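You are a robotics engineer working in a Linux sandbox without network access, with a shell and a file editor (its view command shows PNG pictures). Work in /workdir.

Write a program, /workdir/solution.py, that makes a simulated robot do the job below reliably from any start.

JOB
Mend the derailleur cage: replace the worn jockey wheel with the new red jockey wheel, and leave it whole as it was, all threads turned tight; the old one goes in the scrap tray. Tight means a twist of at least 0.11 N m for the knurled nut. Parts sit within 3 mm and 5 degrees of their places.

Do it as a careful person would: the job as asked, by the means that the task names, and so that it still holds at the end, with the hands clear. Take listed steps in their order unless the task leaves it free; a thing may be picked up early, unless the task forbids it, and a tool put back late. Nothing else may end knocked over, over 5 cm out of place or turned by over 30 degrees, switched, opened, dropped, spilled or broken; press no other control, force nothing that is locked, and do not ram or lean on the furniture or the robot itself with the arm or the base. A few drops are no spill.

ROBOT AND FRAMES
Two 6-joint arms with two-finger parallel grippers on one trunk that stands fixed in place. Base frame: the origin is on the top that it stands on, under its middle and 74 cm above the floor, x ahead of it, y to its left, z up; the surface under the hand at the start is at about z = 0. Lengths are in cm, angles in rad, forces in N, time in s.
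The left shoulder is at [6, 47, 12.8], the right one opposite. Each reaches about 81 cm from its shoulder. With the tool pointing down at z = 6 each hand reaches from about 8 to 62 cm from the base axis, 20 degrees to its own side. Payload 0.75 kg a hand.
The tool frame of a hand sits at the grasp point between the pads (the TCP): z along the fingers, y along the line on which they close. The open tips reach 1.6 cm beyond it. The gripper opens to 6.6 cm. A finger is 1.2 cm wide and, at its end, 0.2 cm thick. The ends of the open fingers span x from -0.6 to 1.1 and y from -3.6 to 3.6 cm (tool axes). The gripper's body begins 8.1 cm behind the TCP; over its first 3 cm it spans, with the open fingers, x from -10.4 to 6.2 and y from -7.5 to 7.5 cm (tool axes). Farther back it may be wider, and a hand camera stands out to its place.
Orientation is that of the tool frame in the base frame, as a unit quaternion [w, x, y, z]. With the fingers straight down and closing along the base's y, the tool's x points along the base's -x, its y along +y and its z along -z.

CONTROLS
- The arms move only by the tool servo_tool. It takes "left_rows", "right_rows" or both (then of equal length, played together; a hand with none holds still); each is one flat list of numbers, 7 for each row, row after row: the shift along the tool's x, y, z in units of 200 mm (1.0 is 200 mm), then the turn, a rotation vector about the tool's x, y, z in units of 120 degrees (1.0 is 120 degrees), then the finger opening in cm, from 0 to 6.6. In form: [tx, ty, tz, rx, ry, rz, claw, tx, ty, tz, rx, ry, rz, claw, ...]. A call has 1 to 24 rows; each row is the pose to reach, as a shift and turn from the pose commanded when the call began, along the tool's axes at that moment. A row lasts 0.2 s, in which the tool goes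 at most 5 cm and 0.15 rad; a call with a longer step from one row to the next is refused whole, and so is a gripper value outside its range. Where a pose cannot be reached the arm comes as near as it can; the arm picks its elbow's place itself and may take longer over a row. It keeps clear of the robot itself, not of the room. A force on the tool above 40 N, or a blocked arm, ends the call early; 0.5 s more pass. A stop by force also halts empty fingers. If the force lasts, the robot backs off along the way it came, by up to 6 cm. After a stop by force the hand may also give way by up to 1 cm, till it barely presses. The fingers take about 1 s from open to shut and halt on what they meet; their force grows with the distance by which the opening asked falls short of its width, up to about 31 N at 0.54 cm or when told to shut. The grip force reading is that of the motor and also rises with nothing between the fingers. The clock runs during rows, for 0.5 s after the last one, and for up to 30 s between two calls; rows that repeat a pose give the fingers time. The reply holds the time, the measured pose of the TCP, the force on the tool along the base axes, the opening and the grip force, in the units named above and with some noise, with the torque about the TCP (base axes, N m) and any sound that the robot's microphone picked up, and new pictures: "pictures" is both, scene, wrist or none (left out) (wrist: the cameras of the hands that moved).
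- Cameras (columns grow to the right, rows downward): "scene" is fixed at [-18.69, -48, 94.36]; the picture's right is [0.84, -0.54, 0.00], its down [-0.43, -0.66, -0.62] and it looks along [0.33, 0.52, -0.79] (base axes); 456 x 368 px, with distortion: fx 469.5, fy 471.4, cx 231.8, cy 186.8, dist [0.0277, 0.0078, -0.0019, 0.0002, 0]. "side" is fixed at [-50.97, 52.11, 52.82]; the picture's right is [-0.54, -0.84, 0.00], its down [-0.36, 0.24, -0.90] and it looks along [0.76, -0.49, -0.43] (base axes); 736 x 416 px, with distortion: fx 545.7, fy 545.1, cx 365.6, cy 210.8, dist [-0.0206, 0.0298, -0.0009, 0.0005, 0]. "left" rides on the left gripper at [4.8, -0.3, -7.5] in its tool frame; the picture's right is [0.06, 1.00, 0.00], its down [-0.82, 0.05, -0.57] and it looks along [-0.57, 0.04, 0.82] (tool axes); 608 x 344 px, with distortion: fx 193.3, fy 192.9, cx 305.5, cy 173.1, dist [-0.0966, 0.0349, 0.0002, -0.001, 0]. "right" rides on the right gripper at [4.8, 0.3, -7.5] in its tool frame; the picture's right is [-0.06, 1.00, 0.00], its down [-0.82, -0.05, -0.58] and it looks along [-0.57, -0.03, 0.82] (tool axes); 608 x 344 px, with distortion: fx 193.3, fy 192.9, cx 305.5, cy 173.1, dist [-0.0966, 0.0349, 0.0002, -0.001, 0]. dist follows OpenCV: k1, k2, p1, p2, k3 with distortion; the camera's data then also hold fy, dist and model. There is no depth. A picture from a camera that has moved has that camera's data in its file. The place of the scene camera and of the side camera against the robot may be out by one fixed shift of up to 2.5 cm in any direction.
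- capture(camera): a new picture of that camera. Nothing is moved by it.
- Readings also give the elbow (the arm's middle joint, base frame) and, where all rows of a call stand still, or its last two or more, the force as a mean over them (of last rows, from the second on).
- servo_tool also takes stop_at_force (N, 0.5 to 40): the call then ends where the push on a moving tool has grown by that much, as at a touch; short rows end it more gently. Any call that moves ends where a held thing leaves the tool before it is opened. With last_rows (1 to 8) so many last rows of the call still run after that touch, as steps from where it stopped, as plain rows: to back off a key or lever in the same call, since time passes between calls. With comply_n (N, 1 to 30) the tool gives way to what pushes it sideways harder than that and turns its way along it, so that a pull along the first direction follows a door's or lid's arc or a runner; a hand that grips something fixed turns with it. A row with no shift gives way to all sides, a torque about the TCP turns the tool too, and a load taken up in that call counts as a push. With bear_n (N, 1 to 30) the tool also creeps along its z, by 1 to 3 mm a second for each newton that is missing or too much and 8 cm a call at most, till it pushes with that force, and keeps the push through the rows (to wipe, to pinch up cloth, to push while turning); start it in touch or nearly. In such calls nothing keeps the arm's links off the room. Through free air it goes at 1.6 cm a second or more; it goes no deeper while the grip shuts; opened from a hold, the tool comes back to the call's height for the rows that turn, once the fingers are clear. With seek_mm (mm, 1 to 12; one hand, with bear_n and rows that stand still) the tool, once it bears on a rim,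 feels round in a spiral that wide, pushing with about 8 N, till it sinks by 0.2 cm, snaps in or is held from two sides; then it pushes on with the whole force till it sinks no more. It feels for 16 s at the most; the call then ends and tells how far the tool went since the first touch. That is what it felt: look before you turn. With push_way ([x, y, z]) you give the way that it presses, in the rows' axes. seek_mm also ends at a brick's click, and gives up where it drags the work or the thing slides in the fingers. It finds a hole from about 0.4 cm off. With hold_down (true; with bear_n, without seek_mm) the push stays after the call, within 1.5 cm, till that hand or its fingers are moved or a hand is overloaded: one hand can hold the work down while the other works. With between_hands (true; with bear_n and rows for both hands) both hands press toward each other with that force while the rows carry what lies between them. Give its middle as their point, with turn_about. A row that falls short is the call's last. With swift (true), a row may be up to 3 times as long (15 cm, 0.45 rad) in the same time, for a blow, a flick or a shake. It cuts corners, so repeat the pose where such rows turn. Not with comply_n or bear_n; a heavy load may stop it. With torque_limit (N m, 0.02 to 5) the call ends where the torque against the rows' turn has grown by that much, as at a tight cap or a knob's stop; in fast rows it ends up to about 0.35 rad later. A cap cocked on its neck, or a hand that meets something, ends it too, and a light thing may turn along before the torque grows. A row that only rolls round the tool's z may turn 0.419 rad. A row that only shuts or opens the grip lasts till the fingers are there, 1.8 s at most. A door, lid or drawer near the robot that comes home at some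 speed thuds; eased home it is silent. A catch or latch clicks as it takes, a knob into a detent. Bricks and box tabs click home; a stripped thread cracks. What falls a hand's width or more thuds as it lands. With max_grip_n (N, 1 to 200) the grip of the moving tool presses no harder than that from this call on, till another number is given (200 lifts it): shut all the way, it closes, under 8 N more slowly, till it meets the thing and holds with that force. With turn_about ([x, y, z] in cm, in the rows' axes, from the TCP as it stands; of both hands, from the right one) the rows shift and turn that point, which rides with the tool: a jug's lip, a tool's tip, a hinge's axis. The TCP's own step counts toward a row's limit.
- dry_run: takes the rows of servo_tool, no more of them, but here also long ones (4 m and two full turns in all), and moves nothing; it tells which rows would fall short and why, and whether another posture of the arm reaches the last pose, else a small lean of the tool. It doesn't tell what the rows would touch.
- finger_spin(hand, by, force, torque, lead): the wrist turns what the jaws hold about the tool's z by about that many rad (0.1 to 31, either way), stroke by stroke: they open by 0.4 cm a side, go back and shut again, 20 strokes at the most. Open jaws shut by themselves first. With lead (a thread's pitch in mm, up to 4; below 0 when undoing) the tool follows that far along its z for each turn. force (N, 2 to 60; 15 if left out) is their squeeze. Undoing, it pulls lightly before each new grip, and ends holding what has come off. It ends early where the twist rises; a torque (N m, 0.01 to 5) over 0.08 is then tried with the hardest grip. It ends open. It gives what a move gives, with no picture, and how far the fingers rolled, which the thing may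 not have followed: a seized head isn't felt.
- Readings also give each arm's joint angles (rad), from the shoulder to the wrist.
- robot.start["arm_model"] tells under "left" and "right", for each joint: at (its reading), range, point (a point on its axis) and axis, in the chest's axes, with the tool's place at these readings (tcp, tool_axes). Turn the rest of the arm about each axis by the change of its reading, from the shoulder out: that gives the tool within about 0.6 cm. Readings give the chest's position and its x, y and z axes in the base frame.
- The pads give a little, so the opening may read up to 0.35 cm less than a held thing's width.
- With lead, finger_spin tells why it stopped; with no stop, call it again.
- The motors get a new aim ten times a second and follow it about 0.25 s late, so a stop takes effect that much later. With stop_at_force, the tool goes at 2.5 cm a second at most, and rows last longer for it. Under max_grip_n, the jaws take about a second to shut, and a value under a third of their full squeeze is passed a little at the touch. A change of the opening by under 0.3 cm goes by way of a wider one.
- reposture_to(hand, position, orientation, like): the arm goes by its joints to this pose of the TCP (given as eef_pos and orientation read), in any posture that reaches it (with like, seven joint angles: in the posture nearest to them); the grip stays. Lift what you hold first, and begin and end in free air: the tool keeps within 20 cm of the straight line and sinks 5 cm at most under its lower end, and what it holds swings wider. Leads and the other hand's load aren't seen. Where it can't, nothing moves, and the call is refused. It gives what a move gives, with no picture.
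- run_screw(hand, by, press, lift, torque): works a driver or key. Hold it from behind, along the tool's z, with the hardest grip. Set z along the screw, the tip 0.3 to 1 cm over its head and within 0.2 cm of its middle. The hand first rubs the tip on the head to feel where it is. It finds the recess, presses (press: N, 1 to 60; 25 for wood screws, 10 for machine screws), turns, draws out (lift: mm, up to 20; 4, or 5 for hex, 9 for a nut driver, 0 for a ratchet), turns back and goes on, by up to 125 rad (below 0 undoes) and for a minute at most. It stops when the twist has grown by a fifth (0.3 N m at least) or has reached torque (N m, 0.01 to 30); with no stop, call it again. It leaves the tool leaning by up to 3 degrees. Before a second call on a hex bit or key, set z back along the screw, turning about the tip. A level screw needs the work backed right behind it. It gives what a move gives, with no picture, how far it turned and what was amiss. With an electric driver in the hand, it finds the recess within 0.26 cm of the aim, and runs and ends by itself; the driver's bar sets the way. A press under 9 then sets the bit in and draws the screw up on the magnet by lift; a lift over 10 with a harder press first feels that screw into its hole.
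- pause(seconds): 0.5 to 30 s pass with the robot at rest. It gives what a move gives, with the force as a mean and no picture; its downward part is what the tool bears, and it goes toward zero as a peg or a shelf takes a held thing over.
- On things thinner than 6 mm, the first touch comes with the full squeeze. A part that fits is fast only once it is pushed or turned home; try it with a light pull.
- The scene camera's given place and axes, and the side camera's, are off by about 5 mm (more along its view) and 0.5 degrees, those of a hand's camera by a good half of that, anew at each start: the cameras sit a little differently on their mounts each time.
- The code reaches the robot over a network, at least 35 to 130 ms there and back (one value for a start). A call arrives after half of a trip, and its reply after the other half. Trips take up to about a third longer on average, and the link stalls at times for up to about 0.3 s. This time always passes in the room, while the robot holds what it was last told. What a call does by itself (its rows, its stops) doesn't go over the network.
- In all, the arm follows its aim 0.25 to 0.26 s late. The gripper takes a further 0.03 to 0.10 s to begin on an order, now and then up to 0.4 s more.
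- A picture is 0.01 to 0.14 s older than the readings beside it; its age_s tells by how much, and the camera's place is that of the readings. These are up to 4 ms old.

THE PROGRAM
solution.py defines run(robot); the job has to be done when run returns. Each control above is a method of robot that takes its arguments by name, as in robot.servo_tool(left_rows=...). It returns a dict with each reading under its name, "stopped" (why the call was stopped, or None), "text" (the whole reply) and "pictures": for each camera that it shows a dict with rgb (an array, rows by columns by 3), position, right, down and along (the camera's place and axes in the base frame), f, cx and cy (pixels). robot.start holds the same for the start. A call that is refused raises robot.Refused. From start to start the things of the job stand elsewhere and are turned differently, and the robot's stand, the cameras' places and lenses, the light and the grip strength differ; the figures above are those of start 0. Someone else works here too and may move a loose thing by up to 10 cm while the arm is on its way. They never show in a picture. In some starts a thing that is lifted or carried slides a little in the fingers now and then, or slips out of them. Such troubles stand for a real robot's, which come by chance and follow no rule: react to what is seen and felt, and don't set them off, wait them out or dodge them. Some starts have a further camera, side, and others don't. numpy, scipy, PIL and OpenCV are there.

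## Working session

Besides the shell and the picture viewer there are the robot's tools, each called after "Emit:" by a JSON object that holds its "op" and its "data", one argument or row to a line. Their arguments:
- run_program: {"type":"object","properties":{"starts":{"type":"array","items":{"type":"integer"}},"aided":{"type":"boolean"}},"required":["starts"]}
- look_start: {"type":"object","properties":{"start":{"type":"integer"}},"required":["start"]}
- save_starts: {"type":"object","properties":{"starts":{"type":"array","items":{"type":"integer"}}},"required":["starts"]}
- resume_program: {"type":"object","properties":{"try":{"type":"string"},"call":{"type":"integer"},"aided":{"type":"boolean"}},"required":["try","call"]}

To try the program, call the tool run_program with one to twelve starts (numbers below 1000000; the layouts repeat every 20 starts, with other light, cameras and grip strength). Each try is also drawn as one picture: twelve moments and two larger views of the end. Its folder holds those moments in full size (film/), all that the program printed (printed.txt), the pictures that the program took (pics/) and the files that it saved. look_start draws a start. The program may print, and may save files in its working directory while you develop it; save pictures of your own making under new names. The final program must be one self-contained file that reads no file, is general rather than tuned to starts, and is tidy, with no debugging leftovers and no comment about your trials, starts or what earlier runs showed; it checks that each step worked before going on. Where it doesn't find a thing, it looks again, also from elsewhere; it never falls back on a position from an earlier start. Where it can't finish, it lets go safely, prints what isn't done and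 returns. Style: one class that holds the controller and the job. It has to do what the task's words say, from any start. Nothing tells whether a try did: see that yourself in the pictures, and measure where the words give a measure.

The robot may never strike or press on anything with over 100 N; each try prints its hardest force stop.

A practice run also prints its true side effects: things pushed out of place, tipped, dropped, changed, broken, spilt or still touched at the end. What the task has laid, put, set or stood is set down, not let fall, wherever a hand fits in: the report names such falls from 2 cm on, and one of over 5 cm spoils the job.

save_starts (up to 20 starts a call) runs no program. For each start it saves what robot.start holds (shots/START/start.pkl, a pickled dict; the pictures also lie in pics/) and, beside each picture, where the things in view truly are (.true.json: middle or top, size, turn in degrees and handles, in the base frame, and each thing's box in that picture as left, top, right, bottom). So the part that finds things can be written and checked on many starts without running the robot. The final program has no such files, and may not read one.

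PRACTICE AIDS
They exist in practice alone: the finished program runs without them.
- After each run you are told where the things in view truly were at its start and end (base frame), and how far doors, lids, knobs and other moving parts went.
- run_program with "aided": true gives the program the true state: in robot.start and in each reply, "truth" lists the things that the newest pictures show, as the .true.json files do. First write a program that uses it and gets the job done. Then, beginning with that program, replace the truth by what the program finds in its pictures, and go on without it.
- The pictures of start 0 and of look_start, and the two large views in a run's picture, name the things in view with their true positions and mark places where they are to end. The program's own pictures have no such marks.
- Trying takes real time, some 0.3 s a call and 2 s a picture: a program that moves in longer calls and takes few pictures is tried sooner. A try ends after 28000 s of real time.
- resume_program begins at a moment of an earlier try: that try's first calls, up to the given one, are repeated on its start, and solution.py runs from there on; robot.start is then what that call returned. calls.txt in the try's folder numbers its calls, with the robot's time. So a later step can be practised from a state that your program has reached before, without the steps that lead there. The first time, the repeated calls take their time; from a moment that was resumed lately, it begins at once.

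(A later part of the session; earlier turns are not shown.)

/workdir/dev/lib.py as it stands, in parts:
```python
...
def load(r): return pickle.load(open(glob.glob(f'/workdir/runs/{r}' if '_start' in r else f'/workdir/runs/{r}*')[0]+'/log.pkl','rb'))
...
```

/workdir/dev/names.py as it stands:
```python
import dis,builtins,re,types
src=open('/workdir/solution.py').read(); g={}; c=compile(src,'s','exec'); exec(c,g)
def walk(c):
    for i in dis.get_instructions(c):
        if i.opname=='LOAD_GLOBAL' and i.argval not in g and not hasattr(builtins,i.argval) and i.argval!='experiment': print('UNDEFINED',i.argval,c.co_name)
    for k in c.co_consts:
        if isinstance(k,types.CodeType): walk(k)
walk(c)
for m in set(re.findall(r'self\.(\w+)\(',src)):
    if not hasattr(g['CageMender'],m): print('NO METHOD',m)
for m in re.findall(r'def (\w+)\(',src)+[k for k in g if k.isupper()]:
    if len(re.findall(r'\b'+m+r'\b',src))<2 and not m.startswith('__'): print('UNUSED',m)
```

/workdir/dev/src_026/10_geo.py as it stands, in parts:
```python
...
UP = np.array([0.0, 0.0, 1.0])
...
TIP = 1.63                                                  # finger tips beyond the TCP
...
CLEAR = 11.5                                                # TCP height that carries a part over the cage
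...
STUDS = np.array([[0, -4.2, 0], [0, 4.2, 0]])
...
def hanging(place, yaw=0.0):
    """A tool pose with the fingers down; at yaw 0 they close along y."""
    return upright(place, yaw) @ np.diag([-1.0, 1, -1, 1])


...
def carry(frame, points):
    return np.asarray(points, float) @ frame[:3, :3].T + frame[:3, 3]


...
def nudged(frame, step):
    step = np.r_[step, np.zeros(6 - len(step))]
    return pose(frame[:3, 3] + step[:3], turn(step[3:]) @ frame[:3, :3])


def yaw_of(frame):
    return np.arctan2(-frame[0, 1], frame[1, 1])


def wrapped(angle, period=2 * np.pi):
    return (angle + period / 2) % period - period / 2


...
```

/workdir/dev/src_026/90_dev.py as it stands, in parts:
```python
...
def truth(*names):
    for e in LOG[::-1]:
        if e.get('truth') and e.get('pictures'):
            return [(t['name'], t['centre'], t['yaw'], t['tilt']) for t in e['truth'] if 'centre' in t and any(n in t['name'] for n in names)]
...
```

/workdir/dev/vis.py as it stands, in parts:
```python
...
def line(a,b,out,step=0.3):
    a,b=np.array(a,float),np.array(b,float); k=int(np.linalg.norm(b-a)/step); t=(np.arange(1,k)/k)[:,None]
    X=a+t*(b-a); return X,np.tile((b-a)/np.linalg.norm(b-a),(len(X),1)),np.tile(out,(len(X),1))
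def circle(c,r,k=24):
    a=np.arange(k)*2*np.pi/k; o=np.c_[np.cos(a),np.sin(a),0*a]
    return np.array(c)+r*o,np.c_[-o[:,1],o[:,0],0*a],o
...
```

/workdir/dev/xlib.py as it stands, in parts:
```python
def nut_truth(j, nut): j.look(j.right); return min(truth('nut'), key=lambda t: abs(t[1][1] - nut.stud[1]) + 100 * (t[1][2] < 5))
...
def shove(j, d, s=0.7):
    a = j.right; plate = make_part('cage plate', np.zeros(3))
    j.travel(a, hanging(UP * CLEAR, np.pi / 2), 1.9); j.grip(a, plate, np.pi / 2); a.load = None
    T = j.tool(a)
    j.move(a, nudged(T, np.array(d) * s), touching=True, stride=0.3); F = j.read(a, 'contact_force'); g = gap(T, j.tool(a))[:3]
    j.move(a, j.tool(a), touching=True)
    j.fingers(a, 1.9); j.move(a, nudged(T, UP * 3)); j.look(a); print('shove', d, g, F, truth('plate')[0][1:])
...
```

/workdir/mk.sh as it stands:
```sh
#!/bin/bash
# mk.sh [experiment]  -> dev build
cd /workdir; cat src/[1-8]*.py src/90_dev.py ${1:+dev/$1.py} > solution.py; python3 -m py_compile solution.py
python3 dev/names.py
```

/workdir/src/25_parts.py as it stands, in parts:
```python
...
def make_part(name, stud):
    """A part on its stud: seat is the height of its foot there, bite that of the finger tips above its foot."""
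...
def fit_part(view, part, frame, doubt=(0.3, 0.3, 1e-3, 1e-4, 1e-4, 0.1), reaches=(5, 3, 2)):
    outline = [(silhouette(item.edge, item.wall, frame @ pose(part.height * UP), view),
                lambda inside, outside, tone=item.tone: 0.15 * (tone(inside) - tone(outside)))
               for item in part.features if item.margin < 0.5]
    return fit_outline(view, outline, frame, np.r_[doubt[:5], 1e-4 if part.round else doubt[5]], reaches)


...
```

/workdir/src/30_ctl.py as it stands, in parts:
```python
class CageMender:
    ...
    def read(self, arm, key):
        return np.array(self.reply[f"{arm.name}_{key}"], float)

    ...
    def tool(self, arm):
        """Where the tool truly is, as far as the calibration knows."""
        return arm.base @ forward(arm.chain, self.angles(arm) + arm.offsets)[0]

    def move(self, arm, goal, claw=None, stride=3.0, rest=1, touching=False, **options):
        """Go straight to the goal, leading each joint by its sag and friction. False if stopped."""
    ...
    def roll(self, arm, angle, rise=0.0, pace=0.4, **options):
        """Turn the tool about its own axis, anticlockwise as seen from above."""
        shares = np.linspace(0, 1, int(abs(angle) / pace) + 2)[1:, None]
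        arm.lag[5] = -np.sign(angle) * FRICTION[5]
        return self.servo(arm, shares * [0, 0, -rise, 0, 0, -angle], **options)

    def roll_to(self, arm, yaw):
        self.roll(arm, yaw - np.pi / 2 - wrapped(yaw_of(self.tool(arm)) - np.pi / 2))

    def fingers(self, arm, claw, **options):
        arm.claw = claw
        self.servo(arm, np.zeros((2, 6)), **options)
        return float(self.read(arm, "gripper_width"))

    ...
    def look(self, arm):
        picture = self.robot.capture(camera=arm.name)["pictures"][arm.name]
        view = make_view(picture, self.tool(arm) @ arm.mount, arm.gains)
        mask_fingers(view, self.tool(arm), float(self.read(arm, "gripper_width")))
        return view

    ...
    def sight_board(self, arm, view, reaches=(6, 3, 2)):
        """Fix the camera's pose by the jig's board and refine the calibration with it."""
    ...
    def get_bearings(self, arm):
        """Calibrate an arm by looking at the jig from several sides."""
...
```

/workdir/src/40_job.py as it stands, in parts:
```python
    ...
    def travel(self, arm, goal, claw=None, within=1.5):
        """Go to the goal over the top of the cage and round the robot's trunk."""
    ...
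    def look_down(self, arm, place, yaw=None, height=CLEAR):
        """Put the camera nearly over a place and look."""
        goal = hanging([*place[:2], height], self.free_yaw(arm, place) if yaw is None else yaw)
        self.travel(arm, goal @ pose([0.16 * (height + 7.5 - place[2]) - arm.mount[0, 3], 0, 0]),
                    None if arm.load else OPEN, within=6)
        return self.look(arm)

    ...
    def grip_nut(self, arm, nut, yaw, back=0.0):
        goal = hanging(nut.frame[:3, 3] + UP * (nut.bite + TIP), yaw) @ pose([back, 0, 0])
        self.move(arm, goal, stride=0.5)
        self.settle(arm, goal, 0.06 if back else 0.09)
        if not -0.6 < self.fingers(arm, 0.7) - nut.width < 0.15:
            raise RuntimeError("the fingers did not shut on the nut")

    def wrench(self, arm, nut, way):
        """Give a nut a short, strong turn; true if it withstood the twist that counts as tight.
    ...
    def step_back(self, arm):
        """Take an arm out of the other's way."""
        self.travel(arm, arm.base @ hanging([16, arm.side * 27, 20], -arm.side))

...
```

```bash
cd /workdir && cat >> dev/xlib.py <<'E'
def probe(j, nut, beyond=-110):
    """turn from about -30 to beyond; report where it stops; bring back to -30"""
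    a = j.right; y0 = nut_truth(j, nut)[2]
    j.travel(a, hanging(nut.stud + UP * CLEAR, np.pi), 3.0); j.grip_nut(a, nut, np.pi)
    s = j.roll(a, np.radians(beyond - y0), pace=0.1, torque_limit=0.08); y = nut_truth(j, nut)[2]; F = j.read(a, 'contact_force')
    print('   probe', y0, '->', y, 'RAMP' if not s and y > -95 else 'none', F, truth('plate')[0][1:])
    j.fingers(a, 3.0)
    for k in range(6):
        j.roll_to(a, 0); j.grip_nut(a, nut, 0); s = j.roll(a, np.radians(-30 - y), pace=0.15); j.fingers(a, 3.0); y = nut_truth(j, nut)[2]
        if y > -45: break
        j.wrench(a, nut, 1); y = nut_truth(j, nut)[2]
E
cat dev/xlib.py > dev/x16.py; cat >> dev/x16.py <<'E'
def experiment(j):
    a = j.right; j.move(a, a.base @ hanging([20, -47, 27])); j.step_back(a); j.get_bearings(a)
    j.parts = nuts = [make_part('nut', s) for s in STUDS]; nut = nuts[0]
    j.travel(a, hanging(nut.stud + UP * CLEAR), 3.0); j.sight_board(a, j.look(a))
    j.grip_nut(a, nut, 0); j.fingers(a, 3.0)
    while nut_truth(j, nut)[2] < -50: j.wrench(a, nut, 1)
    probe(j, nut); probe(j, nut)
    for d in ([2.5, 0, 0], [-2.5, 0, 0], [0, 1, 0], [0, -1, 0], [2.5, 0.4, 0], [0, 1, 0], [-2, -0.3, 0], [-2, -0.6, 0], [1, 0.3, 0], [1, 0.3, 0], [1, 0, 0], [1, -0.5, 0]):
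        shove(j, d); probe(j, nut)
E
./mk.sh x16
```

```text
UNUSED resumed
UNUSED run_down
UNUSED breakaway
```

Emit:
{"op": "run_program", "data": {
  "starts": [8,9],
  "aided": true
}}

```text
start 8: the program ran to its end; ended at 664 s after 546 calls; force stops 0; side effects: none; picture: runs/040_start8/film.png
truly, at the start (base frame, cm): red jockey wheel middle [12.0, 4.2, 5.4], turned -90.0 degrees; bearing seal middle [12.0, 4.2, 6.0], turned -90.0 degrees; red jockey wheel middle [10.0, -26.8, 2.2], turned -73.0 degrees; bearing seal middle [12.0, -4.2, 6.0], turned -90.0 degrees; dust cover middle [12.0, -4.2, 6.4], turned -90.0 degrees; cage plate middle [12.0, 0.0, 7.3], turned -90.0 degrees; knurled nut middle [12.0, 4.2, 7.7], turned -90.0 degrees; knurled nut middle [12.0, -4.2, 7.7], turned -90.0 degrees; worn jockey wheel middle [12.0, -4.2, 5.4], turned -90.0 degrees; scrap tray top [12.0, 28.0, 0.4], turned -90.0 degrees; leaflet middle [36.8, 6.5, 13.3], turned -105.0 degrees; oil can middle [49.8, 43.0, 9.3], turned -104.0 degrees; scrap tray middle [12.0, 28.0, 1.5], turned -90.0 degrees; wheel rest middle [10.0, -26.8, 0.9], turned -73.0 degrees
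truly, at the end (base frame, cm): red jockey wheel middle [12.0, 4.2, 5.4], turned -90.0 degrees; bearing seal middle [12.0, 4.2, 6.0], turned -90.0 degrees; red jockey wheel middle [10.0, -26.8, 2.2], turned -73.0 degrees; bearing seal middle [12.0, -4.2, 6.0], turned -90.0 degrees; dust cover middle [12.0, -4.2, 6.4], turned -90.0 degrees; cage plate middle [12.0, -0.1, 7.3], turned -90.0 degrees; knurled nut middle [12.0, 4.2, 7.7], turned -90.0 degrees; knurled nut middle [12.0, -4.2, 7.7], turned -30.0 degrees; worn jockey wheel middle [12.0, -4.2, 5.4], turned -90.0 degrees; scrap tray top [12.0, 28.0, 0.4], turned -90.0 degrees; wheel rest middle [10.0, -26.8, 0.9], turned -73.0 degrees; leaflet middle [36.8, 6.5, 13.3], turned -105.0 degrees; oil can middle [49.8, 43.0, 9.3], turned -104.0 degrees; scrap tray middle [12.0, 28.0, 1.5], turned -90.0 degrees
   probe -35.0 -> -80.0 RAMP [-1.3  1.3  1.4] ([12.0, 0.0, 7.3], -90.0, 0)
   probe -31.0 -> -76.0 RAMP [0.  1.  0.7] ([12.0, 0.0, 7.3], -90.0, 0)
shove [2.5, 0, 0] [ 0.06 -0.   -0.01] [ -6.9 -10.7   1.4] ([12.0, 0.1, 7.3], -90.0, 0)
   probe -31.0 -> -109.0 none [ 2.   5.1 -0.1] ([12.0, 0.1, 7.3], -90.0, 0)
shove [-2.5, 0, 0] [-0.16 -0.1   0.01] [5.2 6.4 0.5] ([11.9, -0.1, 7.3], -90.0, 0)
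   probe -30.0 -> -110.0 none [-0.9 -5.   0.4] ([11.9, -0.1, 7.3], -90.0, 0)
shove [0, 1, 0] [-0.01  0.15 -0.01] [ -0.7 -13.7   3.7] ([12.0, 0.1, 7.3], -90.0, 0)
   probe -31.0 -> -109.0 none [ 0.3 -0.7  2.4] ([12.0, 0.1, 7.3], -90.0, 0)
shove [0, -1, 0] [-0.   -0.17  0.01] [ 1.3 14.1  0.5] ([12.0, -0.1, 7.3], -90.0, 0)
   probe -31.0 -> -110.0 none [-0.5 -5.4  0.1] ([12.0, -0.1, 7.3], -90.0, 0)
shove [2.5, 0.4, 0] [ 0.03  0.12 -0.  ] [-6.8 -8.8  3.5] ([12.1, 0.1, 7.3], -90.0, 0)
   probe -30.0 -> -109.0 none [1.2 3.1 0.4] ([12.1, 0.0, 7.3], -90.0, 0)
shove [0, 1, 0] [-0.01  0.09 -0.  ] [ -1.5 -15.9   4.1] ([12.0, 0.1, 7.3], -90.0, 0)
   probe -32.0 -> -109.0 none [ 0.6 -4.4 -0.1] ([12.0, 0.1, 7.3], -90.0, 0)
shove [-2, -0.3, 0] [-0.1  -0.16 -0.03] [6.3 9.2 0.8] ([11.9, 0.0, 7.3], -90.0, 0)
   probe -31.0 -> -79.0 RAMP [-0.1  0.2  0.1] ([11.9, 0.0, 7.3], -90.0, 0)
shove [-2, -0.6, 0] [-0.03 -0.04  0.  ] [ 6.6 13.  -0.6] ([11.9, -0.1, 7.3], -90.0, 0)
   probe -30.0 -> -79.0 RAMP [-1.6  1.1  1.3] ([11.9, -0.1, 7.3], -90.0, 0)
shove [1, 0.3, 0] [ 0.09  0.07 -0.01] [-2.7 -9.4  1.4] ([12.1, 0.1, 7.3], -90.0, 0)
   probe -32.0 -> -110.0 none [-1.7  1.   0.8] ([12.1, 0.1, 7.3], -90.0, 0)
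shove [1, 0.3, 0] [ 0.15  0.08 -0.  ] [-3.4 -8.3  1. ] ([12.0, 0.1, 7.3], -90.0, 0)
   probe -31.0 -> -110.0 none [0.  2.1 0.2] ([12.0, 0.1, 7.3], -90.0, 0)
shove [1, 0, 0] [ 0.07 -0.03 -0.  ] [-1.8 -4.6  0.5] ([12.0, 0.1, 7.3], -90.0, 0)
   probe -30.0 -> -109.0 none [-0.6 -5.1 -0.4] ([12.0, 0.1, 7.3], -90.0, 0)
shove [1, -0.5, 0] [ 0.03 -0.09 -0.  ] [-1.3  7.1 -0.2] ([12.0, -0.1, 7.3], -90.0, 0)
   probe -30.0 -> -110.0 none [ 0.7  0.  -5.3] ([12.0, -0.1, 7.3], -90.0, 0)
calls 547 pics 68 cpu 8

start 9: the program ran to its end; ended at 694 s after 533 calls; force stops 0; side effects: none; picture: runs/040_start9/film.png
truly, at the start (base frame, cm): red jockey wheel middle [12.0, 4.2, 5.4], turned -90.0 degrees; bearing seal middle [12.0, 4.2, 6.0], turned -90.0 degrees; dust cover middle [12.0, 4.2, 6.4], turned -90.0 degrees; red jockey wheel middle [20.0, -17.6, 2.2], turned -96.0 degrees; bearing seal middle [12.0, -4.2, 6.0], turned -90.0 degrees; cage plate middle [12.0, 0.0, 7.3], turned -90.0 degrees; knurled nut middle [12.0, 4.2, 7.7], turned -90.0 degrees; knurled nut middle [12.0, -4.2, 7.7], turned -90.0 degrees; worn jockey wheel middle [12.0, -4.2, 5.4], turned -90.0 degrees; scrap tray top [12.0, 28.0, 0.4], turned -90.0 degrees; leaflet middle [43.4, -11.2, 13.3], turned -82.0 degrees; wheel rest middle [20.0, -17.6, 0.9], turned -96.0 degrees; oil can middle [49.8, 43.1, 9.3], turned -104.0 degrees; scrap tray middle [12.0, 28.0, 1.5], turned -90.0 degrees
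truly, at the end (base frame, cm): red jockey wheel middle [12.0, 4.2, 5.4], turned -90.0 degrees; bearing seal middle [12.0, 4.2, 6.0], turned -90.0 degrees; dust cover middle [12.0, 4.2, 6.4], turned -90.0 degrees; red jockey wheel middle [20.0, -17.6, 2.2], turned -96.0 degrees; bearing seal middle [12.0, -4.2, 6.0], turned -90.0 degrees; cage plate middle [12.1, 0.1, 7.3], turned -90.0 degrees; knurled nut middle [12.0, 4.2, 7.7], turned -90.0 degrees; knurled nut middle [12.0, -4.2, 7.7], turned -33.0 degrees; worn jockey wheel middle [12.0, -4.2, 5.4], turned -90.0 degrees; scrap tray top [12.0, 28.0, 0.4], turned -90.0 degrees; wheel rest middle [20.0, -17.6, 0.9], turned -96.0 degrees; leaflet middle [43.4, -11.2, 13.3], turned -82.0 degrees; scrap tray middle [12.0, 28.0, 1.5], turned -90.0 degrees; oil can middle [49.8, 43.1, 9.3], turned -104.0 degrees
   probe -37.0 -> -77.0 RAMP [-0.7  1.4  1.4] ([12.0, 0.0, 7.3], -90.0, 0)
   probe -33.0 -> -75.0 RAMP [-0.7  0.6  0.8] ([12.0, 0.0, 7.3], -90.0, 0)
shove [2.5, 0, 0] [0.05 0.08 0.01] [-6.2 -6.6  0.1] ([12.1, 0.0, 7.3], -90.0, 0)
   probe -31.0 -> -79.0 RAMP [-1.5  0.7  1.7] ([12.1, 0.0, 7.3], -90.0, 0)
shove [-2.5, 0, 0] [-0.18  0.07  0.02] [5.1 5.5 1.2] ([11.9, 0.0, 7.3], -90.0, 0)
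   probe -44.0 -> -110.0 none [-1.6 -3.8  0.2] ([12.0, 0.1, 7.3], -90.0, 0)
shove [0, 1, 0] [-0.01  0.05 -0.02] [ -2.1 -15.1   4.7] ([12.0, 0.1, 7.3], -90.0, 0)
   probe -30.0 -> -77.0 RAMP [-0.6 -0.1  1.2] ([12.0, 0.1, 7.3], -90.0, 0)
shove [0, -1, 0] [-0.04 -0.21  0.01] [ 1.4 11.2 -0.6] ([12.0, -0.1, 7.3], -90.0, 0)
   probe -33.0 -> -110.0 none [-0.6 -1.9  0.3] ([12.0, -0.1, 7.3], -90.0, 0)
shove [2.5, 0.4, 0] [ 0.11  0.15 -0.04] [-6.7 -9.2  0.6] ([12.0, 0.1, 7.3], -90.0, 0)
   probe -30.0 -> -110.0 none [ 0.7 -1.2 -1.3] ([12.0, 0.1, 7.3], -90.0, 0)
shove [0, 1, 0] [-0.    0.07 -0.  ] [ -0.4 -13.6   1.7] ([12.0, 0.1, 7.3], -90.0, 0)
   probe -30.0 -> -111.0 none [-1.1 -4.4  1.1] ([12.0, 0.1, 7.3], -90.0, 0)
shove [-2, -0.3, 0] [-0.15 -0.04  0.01] [5.2 6.5 0.9] ([11.9, 0.0, 7.3], -90.0, 0)
   probe -30.0 -> -110.0 none [1.  1.7 0.5] ([11.9, 0.0, 7.3], -90.0, 0)
shove [-2, -0.6, 0] [-0.06 -0.01  0.01] [ 5.6 11.6 -0.1] ([12.0, -0.1, 7.3], -90.0, 0)
   probe -30.0 -> -110.0 none [-0.1 -2.   6.3] ([12.0, -0.1, 7.3], -90.0, 0)
shove [1, 0.3, 0] [0.03 0.12 0.01] [-3.7 -7.9  1.7] ([12.0, 0.1, 7.3], -90.0, 0)
   probe -31.0 -> -109.0 none [-0.1  1.   1. ] ([12.0, 0.1, 7.3], -90.0, 0)
shove [1, 0.3, 0] [ 0.08 -0.   -0.01] [-3.3 -9.4  1.3] ([12.1, 0.1, 7.3], -90.0, 0)
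   probe -30.0 -> -110.0 none [-0.3 -2.3  3.2] ([12.1, 0.1, 7.3], -90.0, 0)
shove [1, 0, 0] [ 0.11 -0.02 -0.01] [-2.7 -4.5  0.1] ([12.0, 0.1, 7.3], -90.0, 0)
   probe -31.0 -> -109.0 none [-1.5  1.4  4.9] ([12.0, 0.1, 7.3], -90.0, 0)
shove [1, -0.5, 0] [ 0.08 -0.03  0.01] [-1.3  5.3  0. ] ([12.1, 0.0, 7.3], -90.0, 0)
   probe -30.0 -> -77.0 RAMP [-1.6  1.   2.1] ([12.1, 0.1, 7.3], -90.0, 0)
calls 534 pics 68 cpu 8
```

```bash
cd /workdir && python3 - <<'E'
exec(open('/workdir/dev/lib.py').read())
for r in ('040_start8','040_start9'):
    L=load(r)
    for i,e in enumerate(L):
        if e['tag'].endswith('probe/roll') and 'torque_limit' in e['args']:
            a,b=L[i-2],L[i-1]
            print(r,i,'RAMP' if e['stopped'] else 'none','t',e['t'],'open',a['tool'][:3,3],a['right_contact_force'],'shut',b['tool'][:3,3],b['right_contact_force'],np.degrees(b['tool'][:2,2]).round(1),'end',e['tool'][:3,3],e['right_contact_force'],e['right_moment'],e['right_gripper_width'])
E
```

```text
040_start8 67 RAMP t 82.2 open [-0.   -4.19  9.01] [0.7, 0.2, 1.1] shut [ 0.02 -4.27  8.98] [0.1, 0.0, 5.2] [ 0.1 -0.2] end [-0.   -4.28  8.96] [-1.3, 1.3, 1.4] [-0.05, -0.07, -0.15] 1.76
040_start8 83 RAMP t 104.7 open [ 0.07 -4.17  9.12] [-0.2, 0.2, 1.3] shut [-0.01 -4.25  8.92] [0.4, -0.7, 1.9] [-0.1 -0.2] end [-0.01 -4.23  8.9 ] [0.0, 1.0, 0.7] [-0.05, 0.04, -0.17] 1.76
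040_start8 124 none t 155.1 open [ 0.   -4.17  9.  ] [0.4, 5.2, -0.4] shut [-0.03 -4.27  9.02] [1.2, 3.6, 0.3] [-0.1  0. ] end [-0.03 -4.27  9.  ] [2.0, 5.1, -0.1] [0.04, 0.03, 0.09] 1.76
040_start8 163 none t 202.6 open [ 0.03 -4.19  8.98] [-0.8, -0.8, -0.4] shut [ 0.02 -4.28  8.95] [-0.3, -4.8, 0.8] [-0.  -0.3] end [-0.   -4.31  8.94] [-0.9, -5.0, 0.4] [-0.08, 0.03, 0.03] 1.76
040_start8 196 none t 244.3 open [-0.03 -4.22  8.97] [0.8, -1.2, -1.3] shut [-0.04 -4.28  8.98] [-0.7, -1.1, -0.3] [ 0.  -0.3] end [-0.03 -4.25  8.97] [0.3, -0.7, 2.4] [-0.11, 0.1, 0.08] 1.76
040_start8 237 none t 292.1 open [-0.05 -4.2   8.99] [-1.4, -2.5, -0.4] shut [-0.02 -4.27  9.  ] [-1.2, -5.3, 0.0] [-0.  -0.3] end [-0.03 -4.28  8.98] [-0.5, -5.4, 0.1] [-0.02, 0.06, 0.05] 1.76
040_start8 277 none t 340.0 open [-0.02 -4.17  9.02] [-0.6, 4.0, 0.1] shut [-0.04 -4.27  9.01] [0.1, 4.6, -1.3] [-0.1  0. ] end [-0.02 -4.25  8.99] [1.2, 3.1, 0.4] [0.02, 0.01, 0.07] 1.76
040_start8 306 none t 377.1 open [-0.08 -4.2   9.06] [-0.4, -3.4, -0.1] shut [-0.06 -4.26  9.07] [0.1, -5.3, 0.6] [-0.  -0.4] end [-0.04 -4.23  9.05] [0.6, -4.4, -0.1] [0.01, 0.04, 0.09] 1.76
040_start8 340 RAMP t 417.5 open [-0.03 -4.23  9.08] [-0.1, -0.5, -2.4] shut [-0.03 -4.28  9.09] [1.4, -0.9, 0.0] [ 0.1 -0.3] end [-0.04 -4.26  9.08] [-0.1, 0.2, 0.1] [-0.03, -0.02, -0.2] 1.76
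040_start8 377 RAMP t 461.4 open [-0.01 -4.18  8.98] [-0.1, -2.2, -0.3] shut [ 0.04 -4.26  8.92] [-0.5, -5.4, 0.3] [ 0.  -0.2] end [ 0.02 -4.27  8.91] [-1.6, 1.1, 1.3] [-0.05, 0.03, -0.2] 1.76
040_start8 413 none t 506.2 open [ 0.08 -4.17  9.08] [0.2, 1.7, -0.7] shut [ 0.11 -4.27  9.09] [0.2, 1.9, 0.3] [ 0.  -0.1] end [ 0.02 -4.37  9.08] [-1.7, 1.0, 0.8] [-0.01, -0.19, 0.04] 1.76
040_start8 455 none t 554.9 open [-0.05 -4.24  8.99] [-0.4, 1.2, -1.7] shut [-0.06 -4.28  9.  ] [0.4, 2.3, -0.4] [ 0.  -0.3] end [-0.04 -4.26  8.98] [0.0, 2.1, 0.2] [-0.12, 0.08, 0.06] 1.76
040_start8 497 none t 604.6 open [ 0.01 -4.15  9.06] [-0.9, -2.1, -0.9] shut [-0.   -4.27  9.08] [-0.2, -4.1, -0.4] [ 0.  -0.3] end [-0.01 -4.27  9.06] [-0.6, -5.1, -0.4] [0.01, 0.01, 0.09] 1.8
040_start8 537 none t 653.9 open [ 0.01 -4.25  8.98] [0.1, 0.5, -1.9] shut [-0.08 -4.28  9.01] [0.3, 0.3, -2.7] [-0.2 -0.2] end [-0.02 -4.19  9.02] [0.7, 0.0, -5.3] [0.11, -0.06, 0.04] 1.76
040_start9 68 RAMP t 89.2 open [ 0.02 -4.22  9.03] [0.4, -1.5, -1.7] shut [ 0.07 -4.25  9.05] [0.1, -2.5, 0.2] [ 0.2 -0.2] end [ 0.02 -4.3   9.04] [-0.7, 1.4, 1.4] [0.0, -0.04, -0.13] 1.75
040_start9 90 RAMP t 119.8 open [ 0.01 -4.24  9.13] [-1.2, 0.9, 0.9] shut [-0.03 -4.27  9.03] [0.7, 1.0, 0.6] [-0.1 -0. ] end [-0.03 -4.27  9.02] [-0.7, 0.6, 0.8] [-0.04, 0.0, -0.15] 1.79
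040_start9 132 RAMP t 172.2 open [-0.03 -4.25  9.05] [0.6, -1.5, -2.9] shut [-0.03 -4.24  9.06] [0.6, -1.4, -0.8] [ 0.  -0.1] end [-0.04 -4.25  9.05] [-1.5, 0.7, 1.7] [-0.07, 0.02, -0.15] 1.79
040_start9 166 none t 218.1 open [ 0.05 -4.21  8.96] [-0.7, -3.2, -0.7] shut [ 0.03 -4.24  8.96] [0.1, -3.8, 2.3] [-0.1 -0. ] end [ 0.   -4.31  8.93] [-1.6, -3.8, 0.2] [-0.01, 0.06, 0.09] 1.77
040_start9 203 RAMP t 265.1 open [ 0.09 -4.19  8.98] [0.6, -0.5, -1.0] shut [ 0.08 -4.24  8.99] [1.0, 0.0, -0.2] [ 0.1 -0.1] end [ 0.06 -4.33  8.98] [-0.6, -0.1, 1.2] [-0.02, -0.01, -0.15] 1.79
040_start9 236 none t 309.3 open [ 0.01 -4.25  8.99] [-0.8, -2.2, -1.0] shut [ 0.01 -4.22  9.01] [-0.4, -2.1, 0.2] [-0.1 -0.3] end [-0.03 -4.26  8.98] [-0.6, -1.9, 0.3] [-0.05, -0.19, 0.06] 1.79
040_start9 272 none t 356.1 open [-0.01 -4.2   8.97] [0.0, -1.7, -2.4] shut [-0.02 -4.24  8.99] [0.9, -1.5, -0.9] [-0.1 -0.2] end [-0.03 -4.24  8.97] [0.7, -1.2, -1.3] [0.0, 0.07, 0.05] 1.79
040_start9 304 none t 398.1 open [ 0.01 -4.23  9.07] [0.8, -0.6, 0.0] shut [ 0.03 -4.24  9.06] [-0.4, -2.1, 1.1] [0.1 0.2] end [-0.02 -4.32  9.02] [-1.1, -4.4, 1.1] [0.05, 0.08, 0.05] 1.79
040_start9 337 none t 442.9 open [-0.04 -4.17  9.03] [-0.1, 4.0, -0.8] shut [-0.08 -4.26  9.01] [0.0, 2.0, 0.2] [-0. -0.] end [-0.04 -4.22  8.99] [1.0, 1.7, 0.5] [0.03, 0.03, 0.05] 1.79
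040_start9 373 none t 490.3 open [ 0.01 -4.26  9.13] [0.3, 0.8, 2.0] shut [ 0.13 -4.26  9.11] [0.2, 1.3, 3.6] [0.3 0.2] end [ 0.01 -4.42  9.07] [-0.1, -2.0, 6.3] [0.04, 0.06, 0.08] 1.79
040_start9 413 none t 541.8 open [ 0.02 -4.14  9.03] [-0.1, 2.7, -0.3] shut [ 0.03 -4.23  9.05] [0.6, 1.8, -0.1] [ 0.2 -0.3] end [-0.03 -4.32  9.01] [-0.1, 1.0, 1.0] [-0.16, 0.1, 0.03] 1.79
040_start9 444 none t 583.1 open [ 0.07 -4.17  9.08] [0.8, -0.2, 1.2] shut [ 0.05 -4.24  9.02] [0.0, -1.2, 6.4] [-0.1  0.1] end [-0.01 -4.33  9.  ] [-0.3, -2.3, 3.2] [0.03, -0.03, 0.04] 1.79
040_start9 481 none t 631.3 open [ 0.01 -4.23  9.06] [0.7, 1.2, 1.9] shut [ 0.02 -4.26  9.04] [-0.9, 0.7, 4.6] [-0.   0.2] end [-0.04 -4.3   9.03] [-1.5, 1.4, 4.9] [-0.02, -0.06, 0.07] 1.79
040_start9 525 RAMP t 685.6 open [ 0.07 -4.16  9.02] [-0.4, -2.8, -0.3] shut [ 0.03 -4.22  9.  ] [-0.1, -5.7, 0.1] [ 0.  -0.1] end [-0.01 -4.26  8.99] [-1.6, 1.0, 2.1] [-0.01, -0.02, -0.18] 1.79
```

```bash
cd /workdir && cat >> dev/xlib.py <<'E'
def quick(j, nut, n=2, back=-30):
    a = j.right; res = ''
    j.travel(a, hanging(nut.stud + UP * CLEAR, 1.5), 3.0); j.grip_nut(a, nut, 1.5); y = nut_truth(j, nut)[2]
    for k in range(n):
        y0 = yaw_of(j.tool(a))
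        s = j.roll(a, np.radians(-103 - y), pace=0.1, torque_limit=0.07); res += 'n' if s else 'R'
        y += np.degrees(wrapped(yaw_of(j.tool(a)) - y0)); y0 = yaw_of(j.tool(a))
        j.roll(a, np.radians(back - y), pace=0.2); y += np.degrees(wrapped(yaw_of(j.tool(a)) - y0))
    j.fingers(a, 3.0)
    if 'R' in res:
        while nut_truth(j, nut)[2] < -55: j.wrench(a, nut, 1); res += 'w'
    return res
def plate_pose(j):
    a = j.right; plate = make_part('cage plate', np.zeros(3))
    v = j.look_down(a, UP * 7, 0); j.sight_board(a, v); v.camera = a.sightings[-1].frame
    f = fit_part(v, plate, plate.frame); return carry(f.frame, STUDS - [0, 0, 0])[:, :2].ravel() - STUDS[:, :2].ravel(), truth('plate')[0][1:3]
def shove2(j, d):
    a = j.right; plate = make_part('cage plate', np.zeros(3))
    j.travel(a, hanging(UP * CLEAR, np.pi / 2), 1.9); j.move(a, hanging(UP * (7.3 + TIP), np.pi / 2), stride=1); j.fingers(a, 0)
    T = j.tool(a); j.move(a, nudged(T, np.array(d)), touching=True, stride=0.3); j.move(a, j.tool(a), touching=True)
    j.fingers(a, 1.9); j.move(a, nudged(T, UP * 3))
def loosen_both(j):
    a = j.right; j.move(a, a.base @ hanging([20, -47, 27])); j.step_back(a); j.get_bearings(a)
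    j.parts = nuts = [make_part('nut', s) for s in STUDS]
    for nut in nuts:
        j.travel(a, hanging(nut.stud + UP * CLEAR), 3.0); j.sight_board(a, j.look(a))
        j.grip_nut(a, nut, 0); j.fingers(a, 3.0)
        while nut_truth(j, nut)[2] < -50: j.wrench(a, nut, 1)
    return nuts
E
cat dev/xlib.py > dev/x17.py; cat >> dev/x17.py <<'E'
def experiment(j):
    nuts = loosen_both(j); rng = np.random.default_rng(1)
    for k in range(22):
        d = rng.uniform(-1, 1, 3) * [1.2, 0.3, 0] if k else 0
        if k: shove2(j, d)
        print(*plate_pose(j), [quick(j, n) for n in nuts])
E
./mk.sh x17
```

```text
UNUSED resumed
UNUSED run_down
UNUSED breakaway
```

Emit:
{"op": "run_program", "data": {
  "starts": [8],
  "aided": true
}}

```text
start 8: the program ran to its end; ended at 1500 s after 1016 calls; force stops 0; side effects: none; picture: runs/041_start8/film.png
truly, at the start (base frame, cm): red jockey wheel middle [12.0, 4.2, 5.4], turned -90.0 degrees; bearing seal middle [12.0, 4.2, 6.0], turned -90.0 degrees; red jockey wheel middle [10.0, -26.8, 2.2], turned -73.0 degrees; bearing seal middle [12.0, -4.2, 6.0], turned -90.0 degrees; dust cover middle [12.0, -4.2, 6.4], turned -90.0 degrees; cage plate middle [12.0, 0.0, 7.3], turned -90.0 degrees; knurled nut middle [12.0, 4.2, 7.7], turned -90.0 degrees; knurled nut middle [12.0, -4.2, 7.7], turned -90.0 degrees; worn jockey wheel middle [12.0, -4.2, 5.4], turned -90.0 degrees; scrap tray top [12.0, 28.0, 0.4], turned -90.0 degrees; leaflet middle [36.8, 6.5, 13.3], turned -105.0 degrees; oil can middle [49.8, 43.0, 9.3], turned -104.0 degrees; scrap tray middle [12.0, 28.0, 1.5], turned -90.0 degrees; wheel rest middle [10.0, -26.8, 0.9], turned -73.0 degrees
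truly, at the end (base frame, cm): red jockey wheel middle [12.0, 4.2, 5.4], turned -90.0 degrees; bearing seal middle [12.0, 4.2, 6.0], turned -90.0 degrees; red jockey wheel middle [10.0, -26.8, 2.2], turned -73.0 degrees; bearing seal middle [12.0, -4.2, 6.0], turned -90.0 degrees; dust cover middle [12.0, -4.2, 6.4], turned -90.0 degrees; cage plate middle [12.0, -0.1, 7.3], turned -90.0 degrees; knurled nut middle [12.0, 4.2, 7.7], turned -31.0 degrees; knurled nut middle [12.0, -4.2, 7.7], turned -31.0 degrees; worn jockey wheel middle [12.0, -4.2, 5.4], turned -90.0 degrees; scrap tray top [12.0, 28.0, 0.4], turned -90.0 degrees; leaflet middle [36.8, 6.5, 13.3], turned -105.0 degrees; scrap tray middle [12.0, 28.0, 1.5], turned -90.0 degrees; oil can middle [49.8, 43.0, 9.3], turned -104.0 degrees; wheel rest middle [10.0, -26.8, 0.9], turned -73.0 degrees
[ 0.08 -0.1  -0.09 -0.1 ] ([12.0, 0.0, 7.3], -89.0) ['Rn', 'Rn']
[0.1  0.02 0.06 0.02] ([12.1, 0.1, 7.3], -90.0) ['nn', 'nn']
[ 0.09  0.03 -0.03  0.03] ([12.0, 0.1, 7.3], -89.0) ['nn', 'nn']
[0.12 0.   0.01 0.  ] ([12.1, 0.0, 7.3], -90.0) ['RR', 'nn']
[-0.04 -0.04 -0.1  -0.05] ([11.9, 0.0, 7.3], -90.0) ['RR', 'nn']
[-0.11 -0.01 -0.06 -0.01] ([11.9, 0.1, 7.3], -90.0) ['nn', 'nn']
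[ 0.   -0.08  0.   -0.08] ([12.0, -0.1, 7.3], -90.0) ['nn', 'nn']
[-0.04 -0.1  -0.05 -0.1 ] ([12.0, -0.1, 7.3], -90.0) ['nn', 'nn']
[-0.04 -0.11 -0.01 -0.11] ([12.0, -0.1, 7.3], -90.0) ['nn', 'nn']
[ 0.07  0.01 -0.03  0.01] ([12.0, 0.1, 7.3], -89.0) ['nn', 'nn']
[-0.07 -0.12 -0.02 -0.12] ([12.0, -0.1, 7.3], -90.0) ['nn', 'nn']
[-0.01 -0.08 -0.03 -0.08] ([12.0, -0.1, 7.3], -90.0) ['nn', 'nn']
[ 0.09 -0.02  0.05 -0.02] ([12.1, 0.0, 7.3], -90.0) ['RR', 'RR']
[-0.08 -0.07 -0.02 -0.07] ([12.0, 0.0, 7.3], -90.0) ['nn', 'nn']
[-0.07 -0.08 -0.05 -0.08] ([11.9, -0.1, 7.3], -90.0) ['RR', 'RR']
[ 0.1  -0.11  0.02 -0.11] ([12.1, -0.1, 7.3], -90.0) ['RR', 'RR']
[ 0.08 -0.09  0.05 -0.09] ([12.1, 0.0, 7.3], -90.0) ['RR', 'RR']
[-0.07 -0.06 -0.09 -0.06] ([11.9, 0.0, 7.3], -90.0) ['RR', 'RR']
[ 0.08 -0.03  0.02 -0.04] ([12.1, 0.0, 7.3], -90.0) ['RR', 'RR']
[-0.04 -0.09 -0.06 -0.09] ([12.0, -0.1, 7.3], -90.0) ['RR', 'nn']
[0.08 0.02 0.03 0.02] ([12.1, 0.0, 7.3], -90.0) ['nn', 'nn']
[-0.06 -0.09 -0.05 -0.09] ([12.0, -0.1, 7.3], -90.0) ['nn', 'nn']
calls 1017 pics 101 cpu 16
```

```bash
cd /workdir && grep "quick/roll" runs/041_start8/out.txt | head -9 | cut -c1-190
cat dev/xlib.py > dev/x17.py; cat >> dev/x17.py <<'E'
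def experiment(j):
    nuts = loosen_both(j); rng = np.random.default_rng(1)
    D, U, X, Y = np.array([[0, 0, -0.6], [0, 0, 0.5], [2, 0, 0], [0, 0.5, 0]])
    for d in (None, 0 * D, D, U, D, U, X, 0 * D, D, X + U, D, U, X + D, U, -X + U, D, -X + D, U, Y + U, Y + D, -Y + U, -Y + D):
        if d is not None: shove2(j, d)
        print(d, *plate_pose(j), [quick(j, n) for n in nuts])
E
./mk.sh x17
```

```text
120 quick/roll r 140.1 [-0.01 -4.21  9.13] tilt [-0.1 -0.1] yaw 51 F [-1.1  2.   1.2] Mz -0.21 w 1.76 g 32.6 {'torque_limit': 0.07} stopped in row 8 (right hand): the torque grew by the amou
121 quick/roll r 141.4 [-0.03 -4.2   9.14] tilt [-0.2 -0.1] yaw 95 F [-0.3  0.4  0.8] Mz -0.04 w 1.76 g 32.8 
122 quick/roll r 146.6 [ 0.   -4.22  9.12] tilt [-0.2 -0.1] yaw 22 F [-0.2 -1.   1.2] Mz 0.07 w 1.76 g 32.1 {'torque_limit': 0.07}
123 quick/roll r 148.6 [-0.03 -4.2   9.14] tilt [-0.2 -0.1] yaw 93 F [ 0.5 -1.   0.2] Mz -0.05 w 1.76 g 33.2 
133 quick/roll r 160.7 [-0.    4.17  8.95] tilt [-0.3  0. ] yaw 48 F [ 0.7 -1.3 -0.4] Mz -0.17 w 1.76 g 33.0 {'torque_limit': 0.07} stopped in row 8 (right hand): the torque grew by the amou
134 quick/roll r 162.1 [0.01 4.17 8.96] tilt [-0.3 -0.1] yaw 92 F [ 0.  -0.3  0.6] Mz -0.07 w 1.76 g 33.3 
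135 quick/roll r 166.2 [0.02 4.17 8.96] tilt [-0.3 -0. ] yaw 20 F [-0.9 -1.4 -0.2] Mz 0.09 w 1.76 g 32.7 {'torque_limit': 0.07}
136 quick/roll r 168.1 [0.03 4.17 8.98] tilt [-0.2  0. ] yaw 91 F [-0.2  1.5  2.8] Mz -0.07 w 1.76 g 32.5 
157 quick/roll r 196.7 [-0.06 -4.24  8.94] tilt [0.1 0.1] yaw 14 F [-0.1  0.   1.9] Mz 0.06 w 1.8 g 32.9 {'torque_limit': 0.07}
UNUSED resumed
UNUSED run_down
UNUSED breakaway
```

Emit:
{"op": "run_program", "data": {
  "starts": [8,9],
  "aided": true
}}

```text
start 8: the program ran to its end; ended at 1472 s after 1001 calls; force stops 0; side effects: none; picture: runs/042_start8/film.png
truly, at the start (base frame, cm): red jockey wheel middle [12.0, 4.2, 5.4], turned -90.0 degrees; bearing seal middle [12.0, 4.2, 6.0], turned -90.0 degrees; red jockey wheel middle [10.0, -26.8, 2.2], turned -73.0 degrees; bearing seal middle [12.0, -4.2, 6.0], turned -90.0 degrees; dust cover middle [12.0, -4.2, 6.4], turned -90.0 degrees; cage plate middle [12.0, 0.0, 7.3], turned -90.0 degrees; knurled nut middle [12.0, 4.2, 7.7], turned -90.0 degrees; knurled nut middle [12.0, -4.2, 7.7], turned -90.0 degrees; worn jockey wheel middle [12.0, -4.2, 5.4], turned -90.0 degrees; scrap tray top [12.0, 28.0, 0.4], turned -90.0 degrees; leaflet middle [36.8, 6.5, 13.3], turned -105.0 degrees; oil can middle [49.8, 43.0, 9.3], turned -104.0 degrees; scrap tray middle [12.0, 28.0, 1.5], turned -90.0 degrees; wheel rest middle [10.0, -26.8, 0.9], turned -73.0 degrees
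truly, at the end (base frame, cm): red jockey wheel middle [12.0, 4.2, 5.4], turned -90.0 degrees; bearing seal middle [12.0, 4.2, 6.0], turned -90.0 degrees; red jockey wheel middle [10.0, -26.8, 2.2], turned -73.0 degrees; bearing seal middle [12.0, -4.2, 6.0], turned -90.0 degrees; dust cover middle [12.0, -4.2, 6.4], turned -90.0 degrees; cage plate middle [12.0, -0.1, 7.3], turned -90.0 degrees; knurled nut middle [12.0, 4.2, 7.7], turned -31.0 degrees; knurled nut middle [12.0, -4.2, 7.7], turned -31.0 degrees; worn jockey wheel middle [12.0, -4.2, 5.4], turned -90.0 degrees; scrap tray top [12.0, 28.0, 0.4], turned -90.0 degrees; leaflet middle [36.8, 6.5, 13.3], turned -105.0 degrees; scrap tray middle [12.0, 28.0, 1.5], turned -90.0 degrees; oil can middle [49.8, 43.0, 9.3], turned -104.0 degrees; wheel rest middle [10.0, -26.8, 0.9], turned -73.0 degrees
None [ 0.   -0.05 -0.01 -0.05] ([12.0, 0.0, 7.3], -90.0) ['nn', 'Rn']
[ 0.  0. -0.] [ 0.09 -0.04  0.05 -0.04] ([12.1, 0.0, 7.3], -90.0) ['RR', 'RR']
[ 0.   0.  -0.6] [-0.05 -0.05 -0.04 -0.05] ([12.0, 0.0, 7.3], -90.0) ['nn', 'nn']
[0.  0.  0.5] [-0.04 -0.11 -0.08 -0.11] ([11.9, -0.1, 7.3], -90.0) ['nn', 'nn']
[ 0.   0.  -0.6] [-0.07 -0.09 -0.06 -0.09] ([11.9, -0.1, 7.3], -90.0) ['nn', 'RR']
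[0.  0.  0.5] [ 0.08 -0.11  0.03 -0.11] ([12.0, -0.1, 7.3], -90.0) ['RR', 'RR']
[2. 0. 0.] [0.04 0.   0.06 0.  ] ([12.1, 0.0, 7.3], -90.0) ['nn', 'RR']
[ 0.  0. -0.] [ 0.01 -0.01  0.02 -0.01] ([12.0, 0.0, 7.3], -90.0) ['nn', 'nn']
[ 0.   0.  -0.6] [-0.08 -0.03 -0.11 -0.03] ([11.9, 0.0, 7.3], -90.0) ['nn', 'nn']
[2.  0.  0.5] [ 0.07 -0.05 -0.02 -0.05] ([12.0, 0.0, 7.3], -90.0) ['RR', 'RR']
[ 0.   0.  -0.6] [ 0.02 -0.09  0.05 -0.09] ([12.0, -0.1, 7.3], -90.0) ['nn', 'RR']
[0.  0.  0.5] [ 0.08 -0.09  0.04 -0.09] ([12.1, -0.1, 7.3], -90.0) ['RR', 'RR']
[ 2.   0.  -0.6] [ 0.07 -0.06 -0.04 -0.06] ([12.0, 0.0, 7.3], -89.0) ['RR', 'nn']
[0.  0.  0.5] [ 0.06 -0.12  0.   -0.12] ([12.0, -0.1, 7.3], -90.0) ['RR', 'nn']
[-2.   0.   0.5] [-0.03 -0.08 -0.01 -0.08] ([12.0, -0.1, 7.3], -90.0) ['nn', 'nn']
[ 0.   0.  -0.6] [-0.06 -0.1  -0.08 -0.1 ] ([11.9, -0.1, 7.3], -90.0) ['nn', 'nn']
[-2.   0.  -0.6] [-0.05 -0.05  0.01 -0.05] ([12.0, 0.0, 7.3], -91.0) ['nn', 'nn']
[0.  0.  0.5] [-0.05 -0.09 -0.06 -0.09] ([12.0, -0.1, 7.3], -90.0) ['RR', 'nn']
[0.  0.5 0.5] [0.03 0.04 0.02 0.04] ([12.0, 0.1, 7.3], -90.0) ['nn', 'nn']
[ 0.   0.5 -0.6] [0.06 0.04 0.01 0.04] ([12.0, 0.1, 7.3], -90.0) ['RR', 'RR']
[ 0.  -0.5  0.5] [ 0.01 -0.11 -0.   -0.11] ([12.0, -0.1, 7.3], -90.0) ['nn', 'RR']
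[ 0.  -0.5 -0.6] [ 0.05 -0.11  0.02 -0.11] ([12.0, -0.1, 7.3], -90.0) ['RR', 'RR']
calls 1002 pics 105 cpu 15

start 9: the program ran to its end; ended at 1574 s after 998 calls; force stops 0; side effects: none; picture: runs/042_start9/film.png
truly, at the start (base frame, cm): red jockey wheel middle [12.0, 4.2, 5.4], turned -90.0 degrees; bearing seal middle [12.0, 4.2, 6.0], turned -90.0 degrees; dust cover middle [12.0, 4.2, 6.4], turned -90.0 degrees; red jockey wheel middle [20.0, -17.6, 2.2], turned -96.0 degrees; bearing seal middle [12.0, -4.2, 6.0], turned -90.0 degrees; cage plate middle [12.0, 0.0, 7.3], turned -90.0 degrees; knurled nut middle [12.0, 4.2, 7.7], turned -90.0 degrees; knurled nut middle [12.0, -4.2, 7.7], turned -90.0 degrees; worn jockey wheel middle [12.0, -4.2, 5.4], turned -90.0 degrees; scrap tray top [12.0, 28.0, 0.4], turned -90.0 degrees; leaflet middle [43.4, -11.2, 13.3], turned -82.0 degrees; wheel rest middle [20.0, -17.6, 0.9], turned -96.0 degrees; oil can middle [49.8, 43.1, 9.3], turned -104.0 degrees; scrap tray middle [12.0, 28.0, 1.5], turned -90.0 degrees
truly, at the end (base frame, cm): red jockey wheel middle [12.0, 4.2, 5.4], turned -90.0 degrees; bearing seal middle [12.0, 4.2, 6.0], turned -90.0 degrees; dust cover middle [12.0, 4.2, 6.4], turned -90.0 degrees; red jockey wheel middle [20.0, -17.6, 2.2], turned -96.0 degrees; bearing seal middle [12.0, -4.2, 6.0], turned -90.0 degrees; cage plate middle [12.0, -0.1, 7.3], turned -90.0 degrees; knurled nut middle [12.0, 4.2, 7.7], turned -31.0 degrees; knurled nut middle [12.0, -4.2, 7.7], turned -30.0 degrees; worn jockey wheel middle [12.0, -4.2, 5.4], turned -90.0 degrees; scrap tray top [12.0, 28.0, 0.4], turned -90.0 degrees; wheel rest middle [20.0, -17.6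, 0.9], turned -96.0 degrees; scrap tray middle [12.0, 28.0, 1.5], turned -90.0 degrees; oil can middle [49.8, 43.1, 9.3], turned -104.0 degrees; leaflet middle [43.4, -11.2, 13.3], turned -82.0 degrees
None [ 0.05 -0.03 -0.02 -0.03] ([12.0, 0.0, 7.3], -90.0) ['nn', 'nn']
[ 0.  0. -0.] [ 0.1  -0.01  0.05 -0.01] ([12.1, 0.0, 7.3], -90.0) ['RR', 'RR']
[ 0.   0.  -0.6] [0.1  0.01 0.06 0.01] ([12.1, 0.0, 7.3], -90.0) ['RR', 'RR']
[0.  0.  0.5] [ 0.07 -0.07  0.01 -0.07] ([12.0, -0.1, 7.3], -90.0) ['nn', 'nn']
[ 0.   0.  -0.6] [ 0.05 -0.01  0.04 -0.01] ([12.0, 0.0, 7.3], -90.0) ['nn', 'nn']
[0.  0.  0.5] [ 0.05 -0.07  0.02 -0.07] ([12.0, -0.1, 7.3], -90.0) ['nn', 'nn']
[2. 0. 0.] [ 0.13 -0.02  0.05 -0.02] ([12.1, -0.1, 7.3], -90.0) ['RR', 'RR']
[ 0.  0. -0.] [0.08 0.02 0.04 0.02] ([12.1, 0.0, 7.3], -90.0) ['nn', 'RR']
[ 0.   0.  -0.6] [ 0.05 -0.03  0.01 -0.03] ([12.0, 0.0, 7.3], -90.0) ['nn', 'nn']
[2.  0.  0.5] [ 0.09  0.01 -0.07  0.01] ([12.0, 0.0, 7.3], -89.0) ['nn', 'nn']
[ 0.   0.  -0.6] [0.07 0.06 0.03 0.06] ([12.1, 0.0, 7.3], -90.0) ['nn', 'nn']
[0.  0.  0.5] [ 0.03 -0.11 -0.06 -0.11] ([12.0, -0.1, 7.3], -90.0) ['nn', 'nn']
[ 2.   0.  -0.6] [0.13 0.03 0.06 0.03] ([12.1, 0.0, 7.3], -90.0) ['RR', 'RR']
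[0.  0.  0.5] [ 0.1  -0.04  0.02 -0.04] ([12.0, -0.1, 7.3], -90.0) ['RR', 'nn']
[-2.   0.   0.5] [-0.07 -0.04 -0.08 -0.04] ([11.9, 0.0, 7.3], -90.0) ['nn', 'nn']
[ 0.   0.  -0.6] [0.08 0.07 0.03 0.07] ([12.1, 0.1, 7.3], -90.0) ['nn', 'nn']
[-2.   0.  -0.6] [-0.03  0.04 -0.    0.04] ([12.0, 0.1, 7.3], -91.0) ['nn', 'nn']
[0.  0.  0.5] [0.11 0.04 0.04 0.04] ([12.1, 0.1, 7.3], -90.0) ['nn', 'nn']
[0.  0.5 0.5] [0.13 0.02 0.04 0.02] ([12.1, 0.0, 7.3], -90.0) ['RR', 'RR']
[ 0.   0.5 -0.6] [0.08 0.09 0.02 0.09] ([12.0, 0.1, 7.3], -90.0) ['nn', 'nn']
[ 0.  -0.5  0.5] [ 0.09 -0.02  0.02 -0.02] ([12.0, -0.1, 7.3], -90.0) ['RR', 'RR']
[ 0.  -0.5 -0.6] [ 0.06 -0.07  0.04 -0.07] ([12.0, -0.1, 7.3], -90.0) ['nn', 'nn']
calls 999 pics 98 cpu 15
```

```bash
cd /workdir && cat > dev/raymap.py <<'E'
import re,sys,glob,numpy as np,cv2
ims=[]
for st,bias in ((8,[0.005,-0.04,-0.025,-0.04]),(9,[0.035,-0.015,-0.015,-0.015])):
  for k in (0,1):
    im=np.full((400,400,3),255,'u1'); cv2.line(im,(200,0),(200,400),(200,200,200)); cv2.line(im,(0,200),(400,200),(200,200,200)); cv2.circle(im,(200,200),140,(200,200,200))
    for f in glob.glob(f'/workdir/runs/04[12]_start{st}/printed.txt'):
        for l in open(f):
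            m=re.search(r"\[([^\[\]]*)\] \(\[.*\['(\w+)', '(\w+)'\]",l)
            if m:
                p=(np.array(m[1].split(),float)-bias)[2*k:2*k+2]+np.random.randn(2)*.002; r=m[2+k][1]
                cv2.circle(im,(int(200+p[0]*1400),int(200-p[1]*1400)),5,(0,0,255) if r=='R' else (255,0,0),-1)
    cv2.putText(im,f'start {st} stud {k} (x right, y up; red=ramp)',(3,14),0,.45,(0,0,0)); ims.append(im)
cv2.imwrite('/workdir/v/a.png',np.vstack([np.hstack(ims[:2]),np.hstack(ims[2:])]))
E
python3 dev/raymap.py
```

```text
(no output)
```

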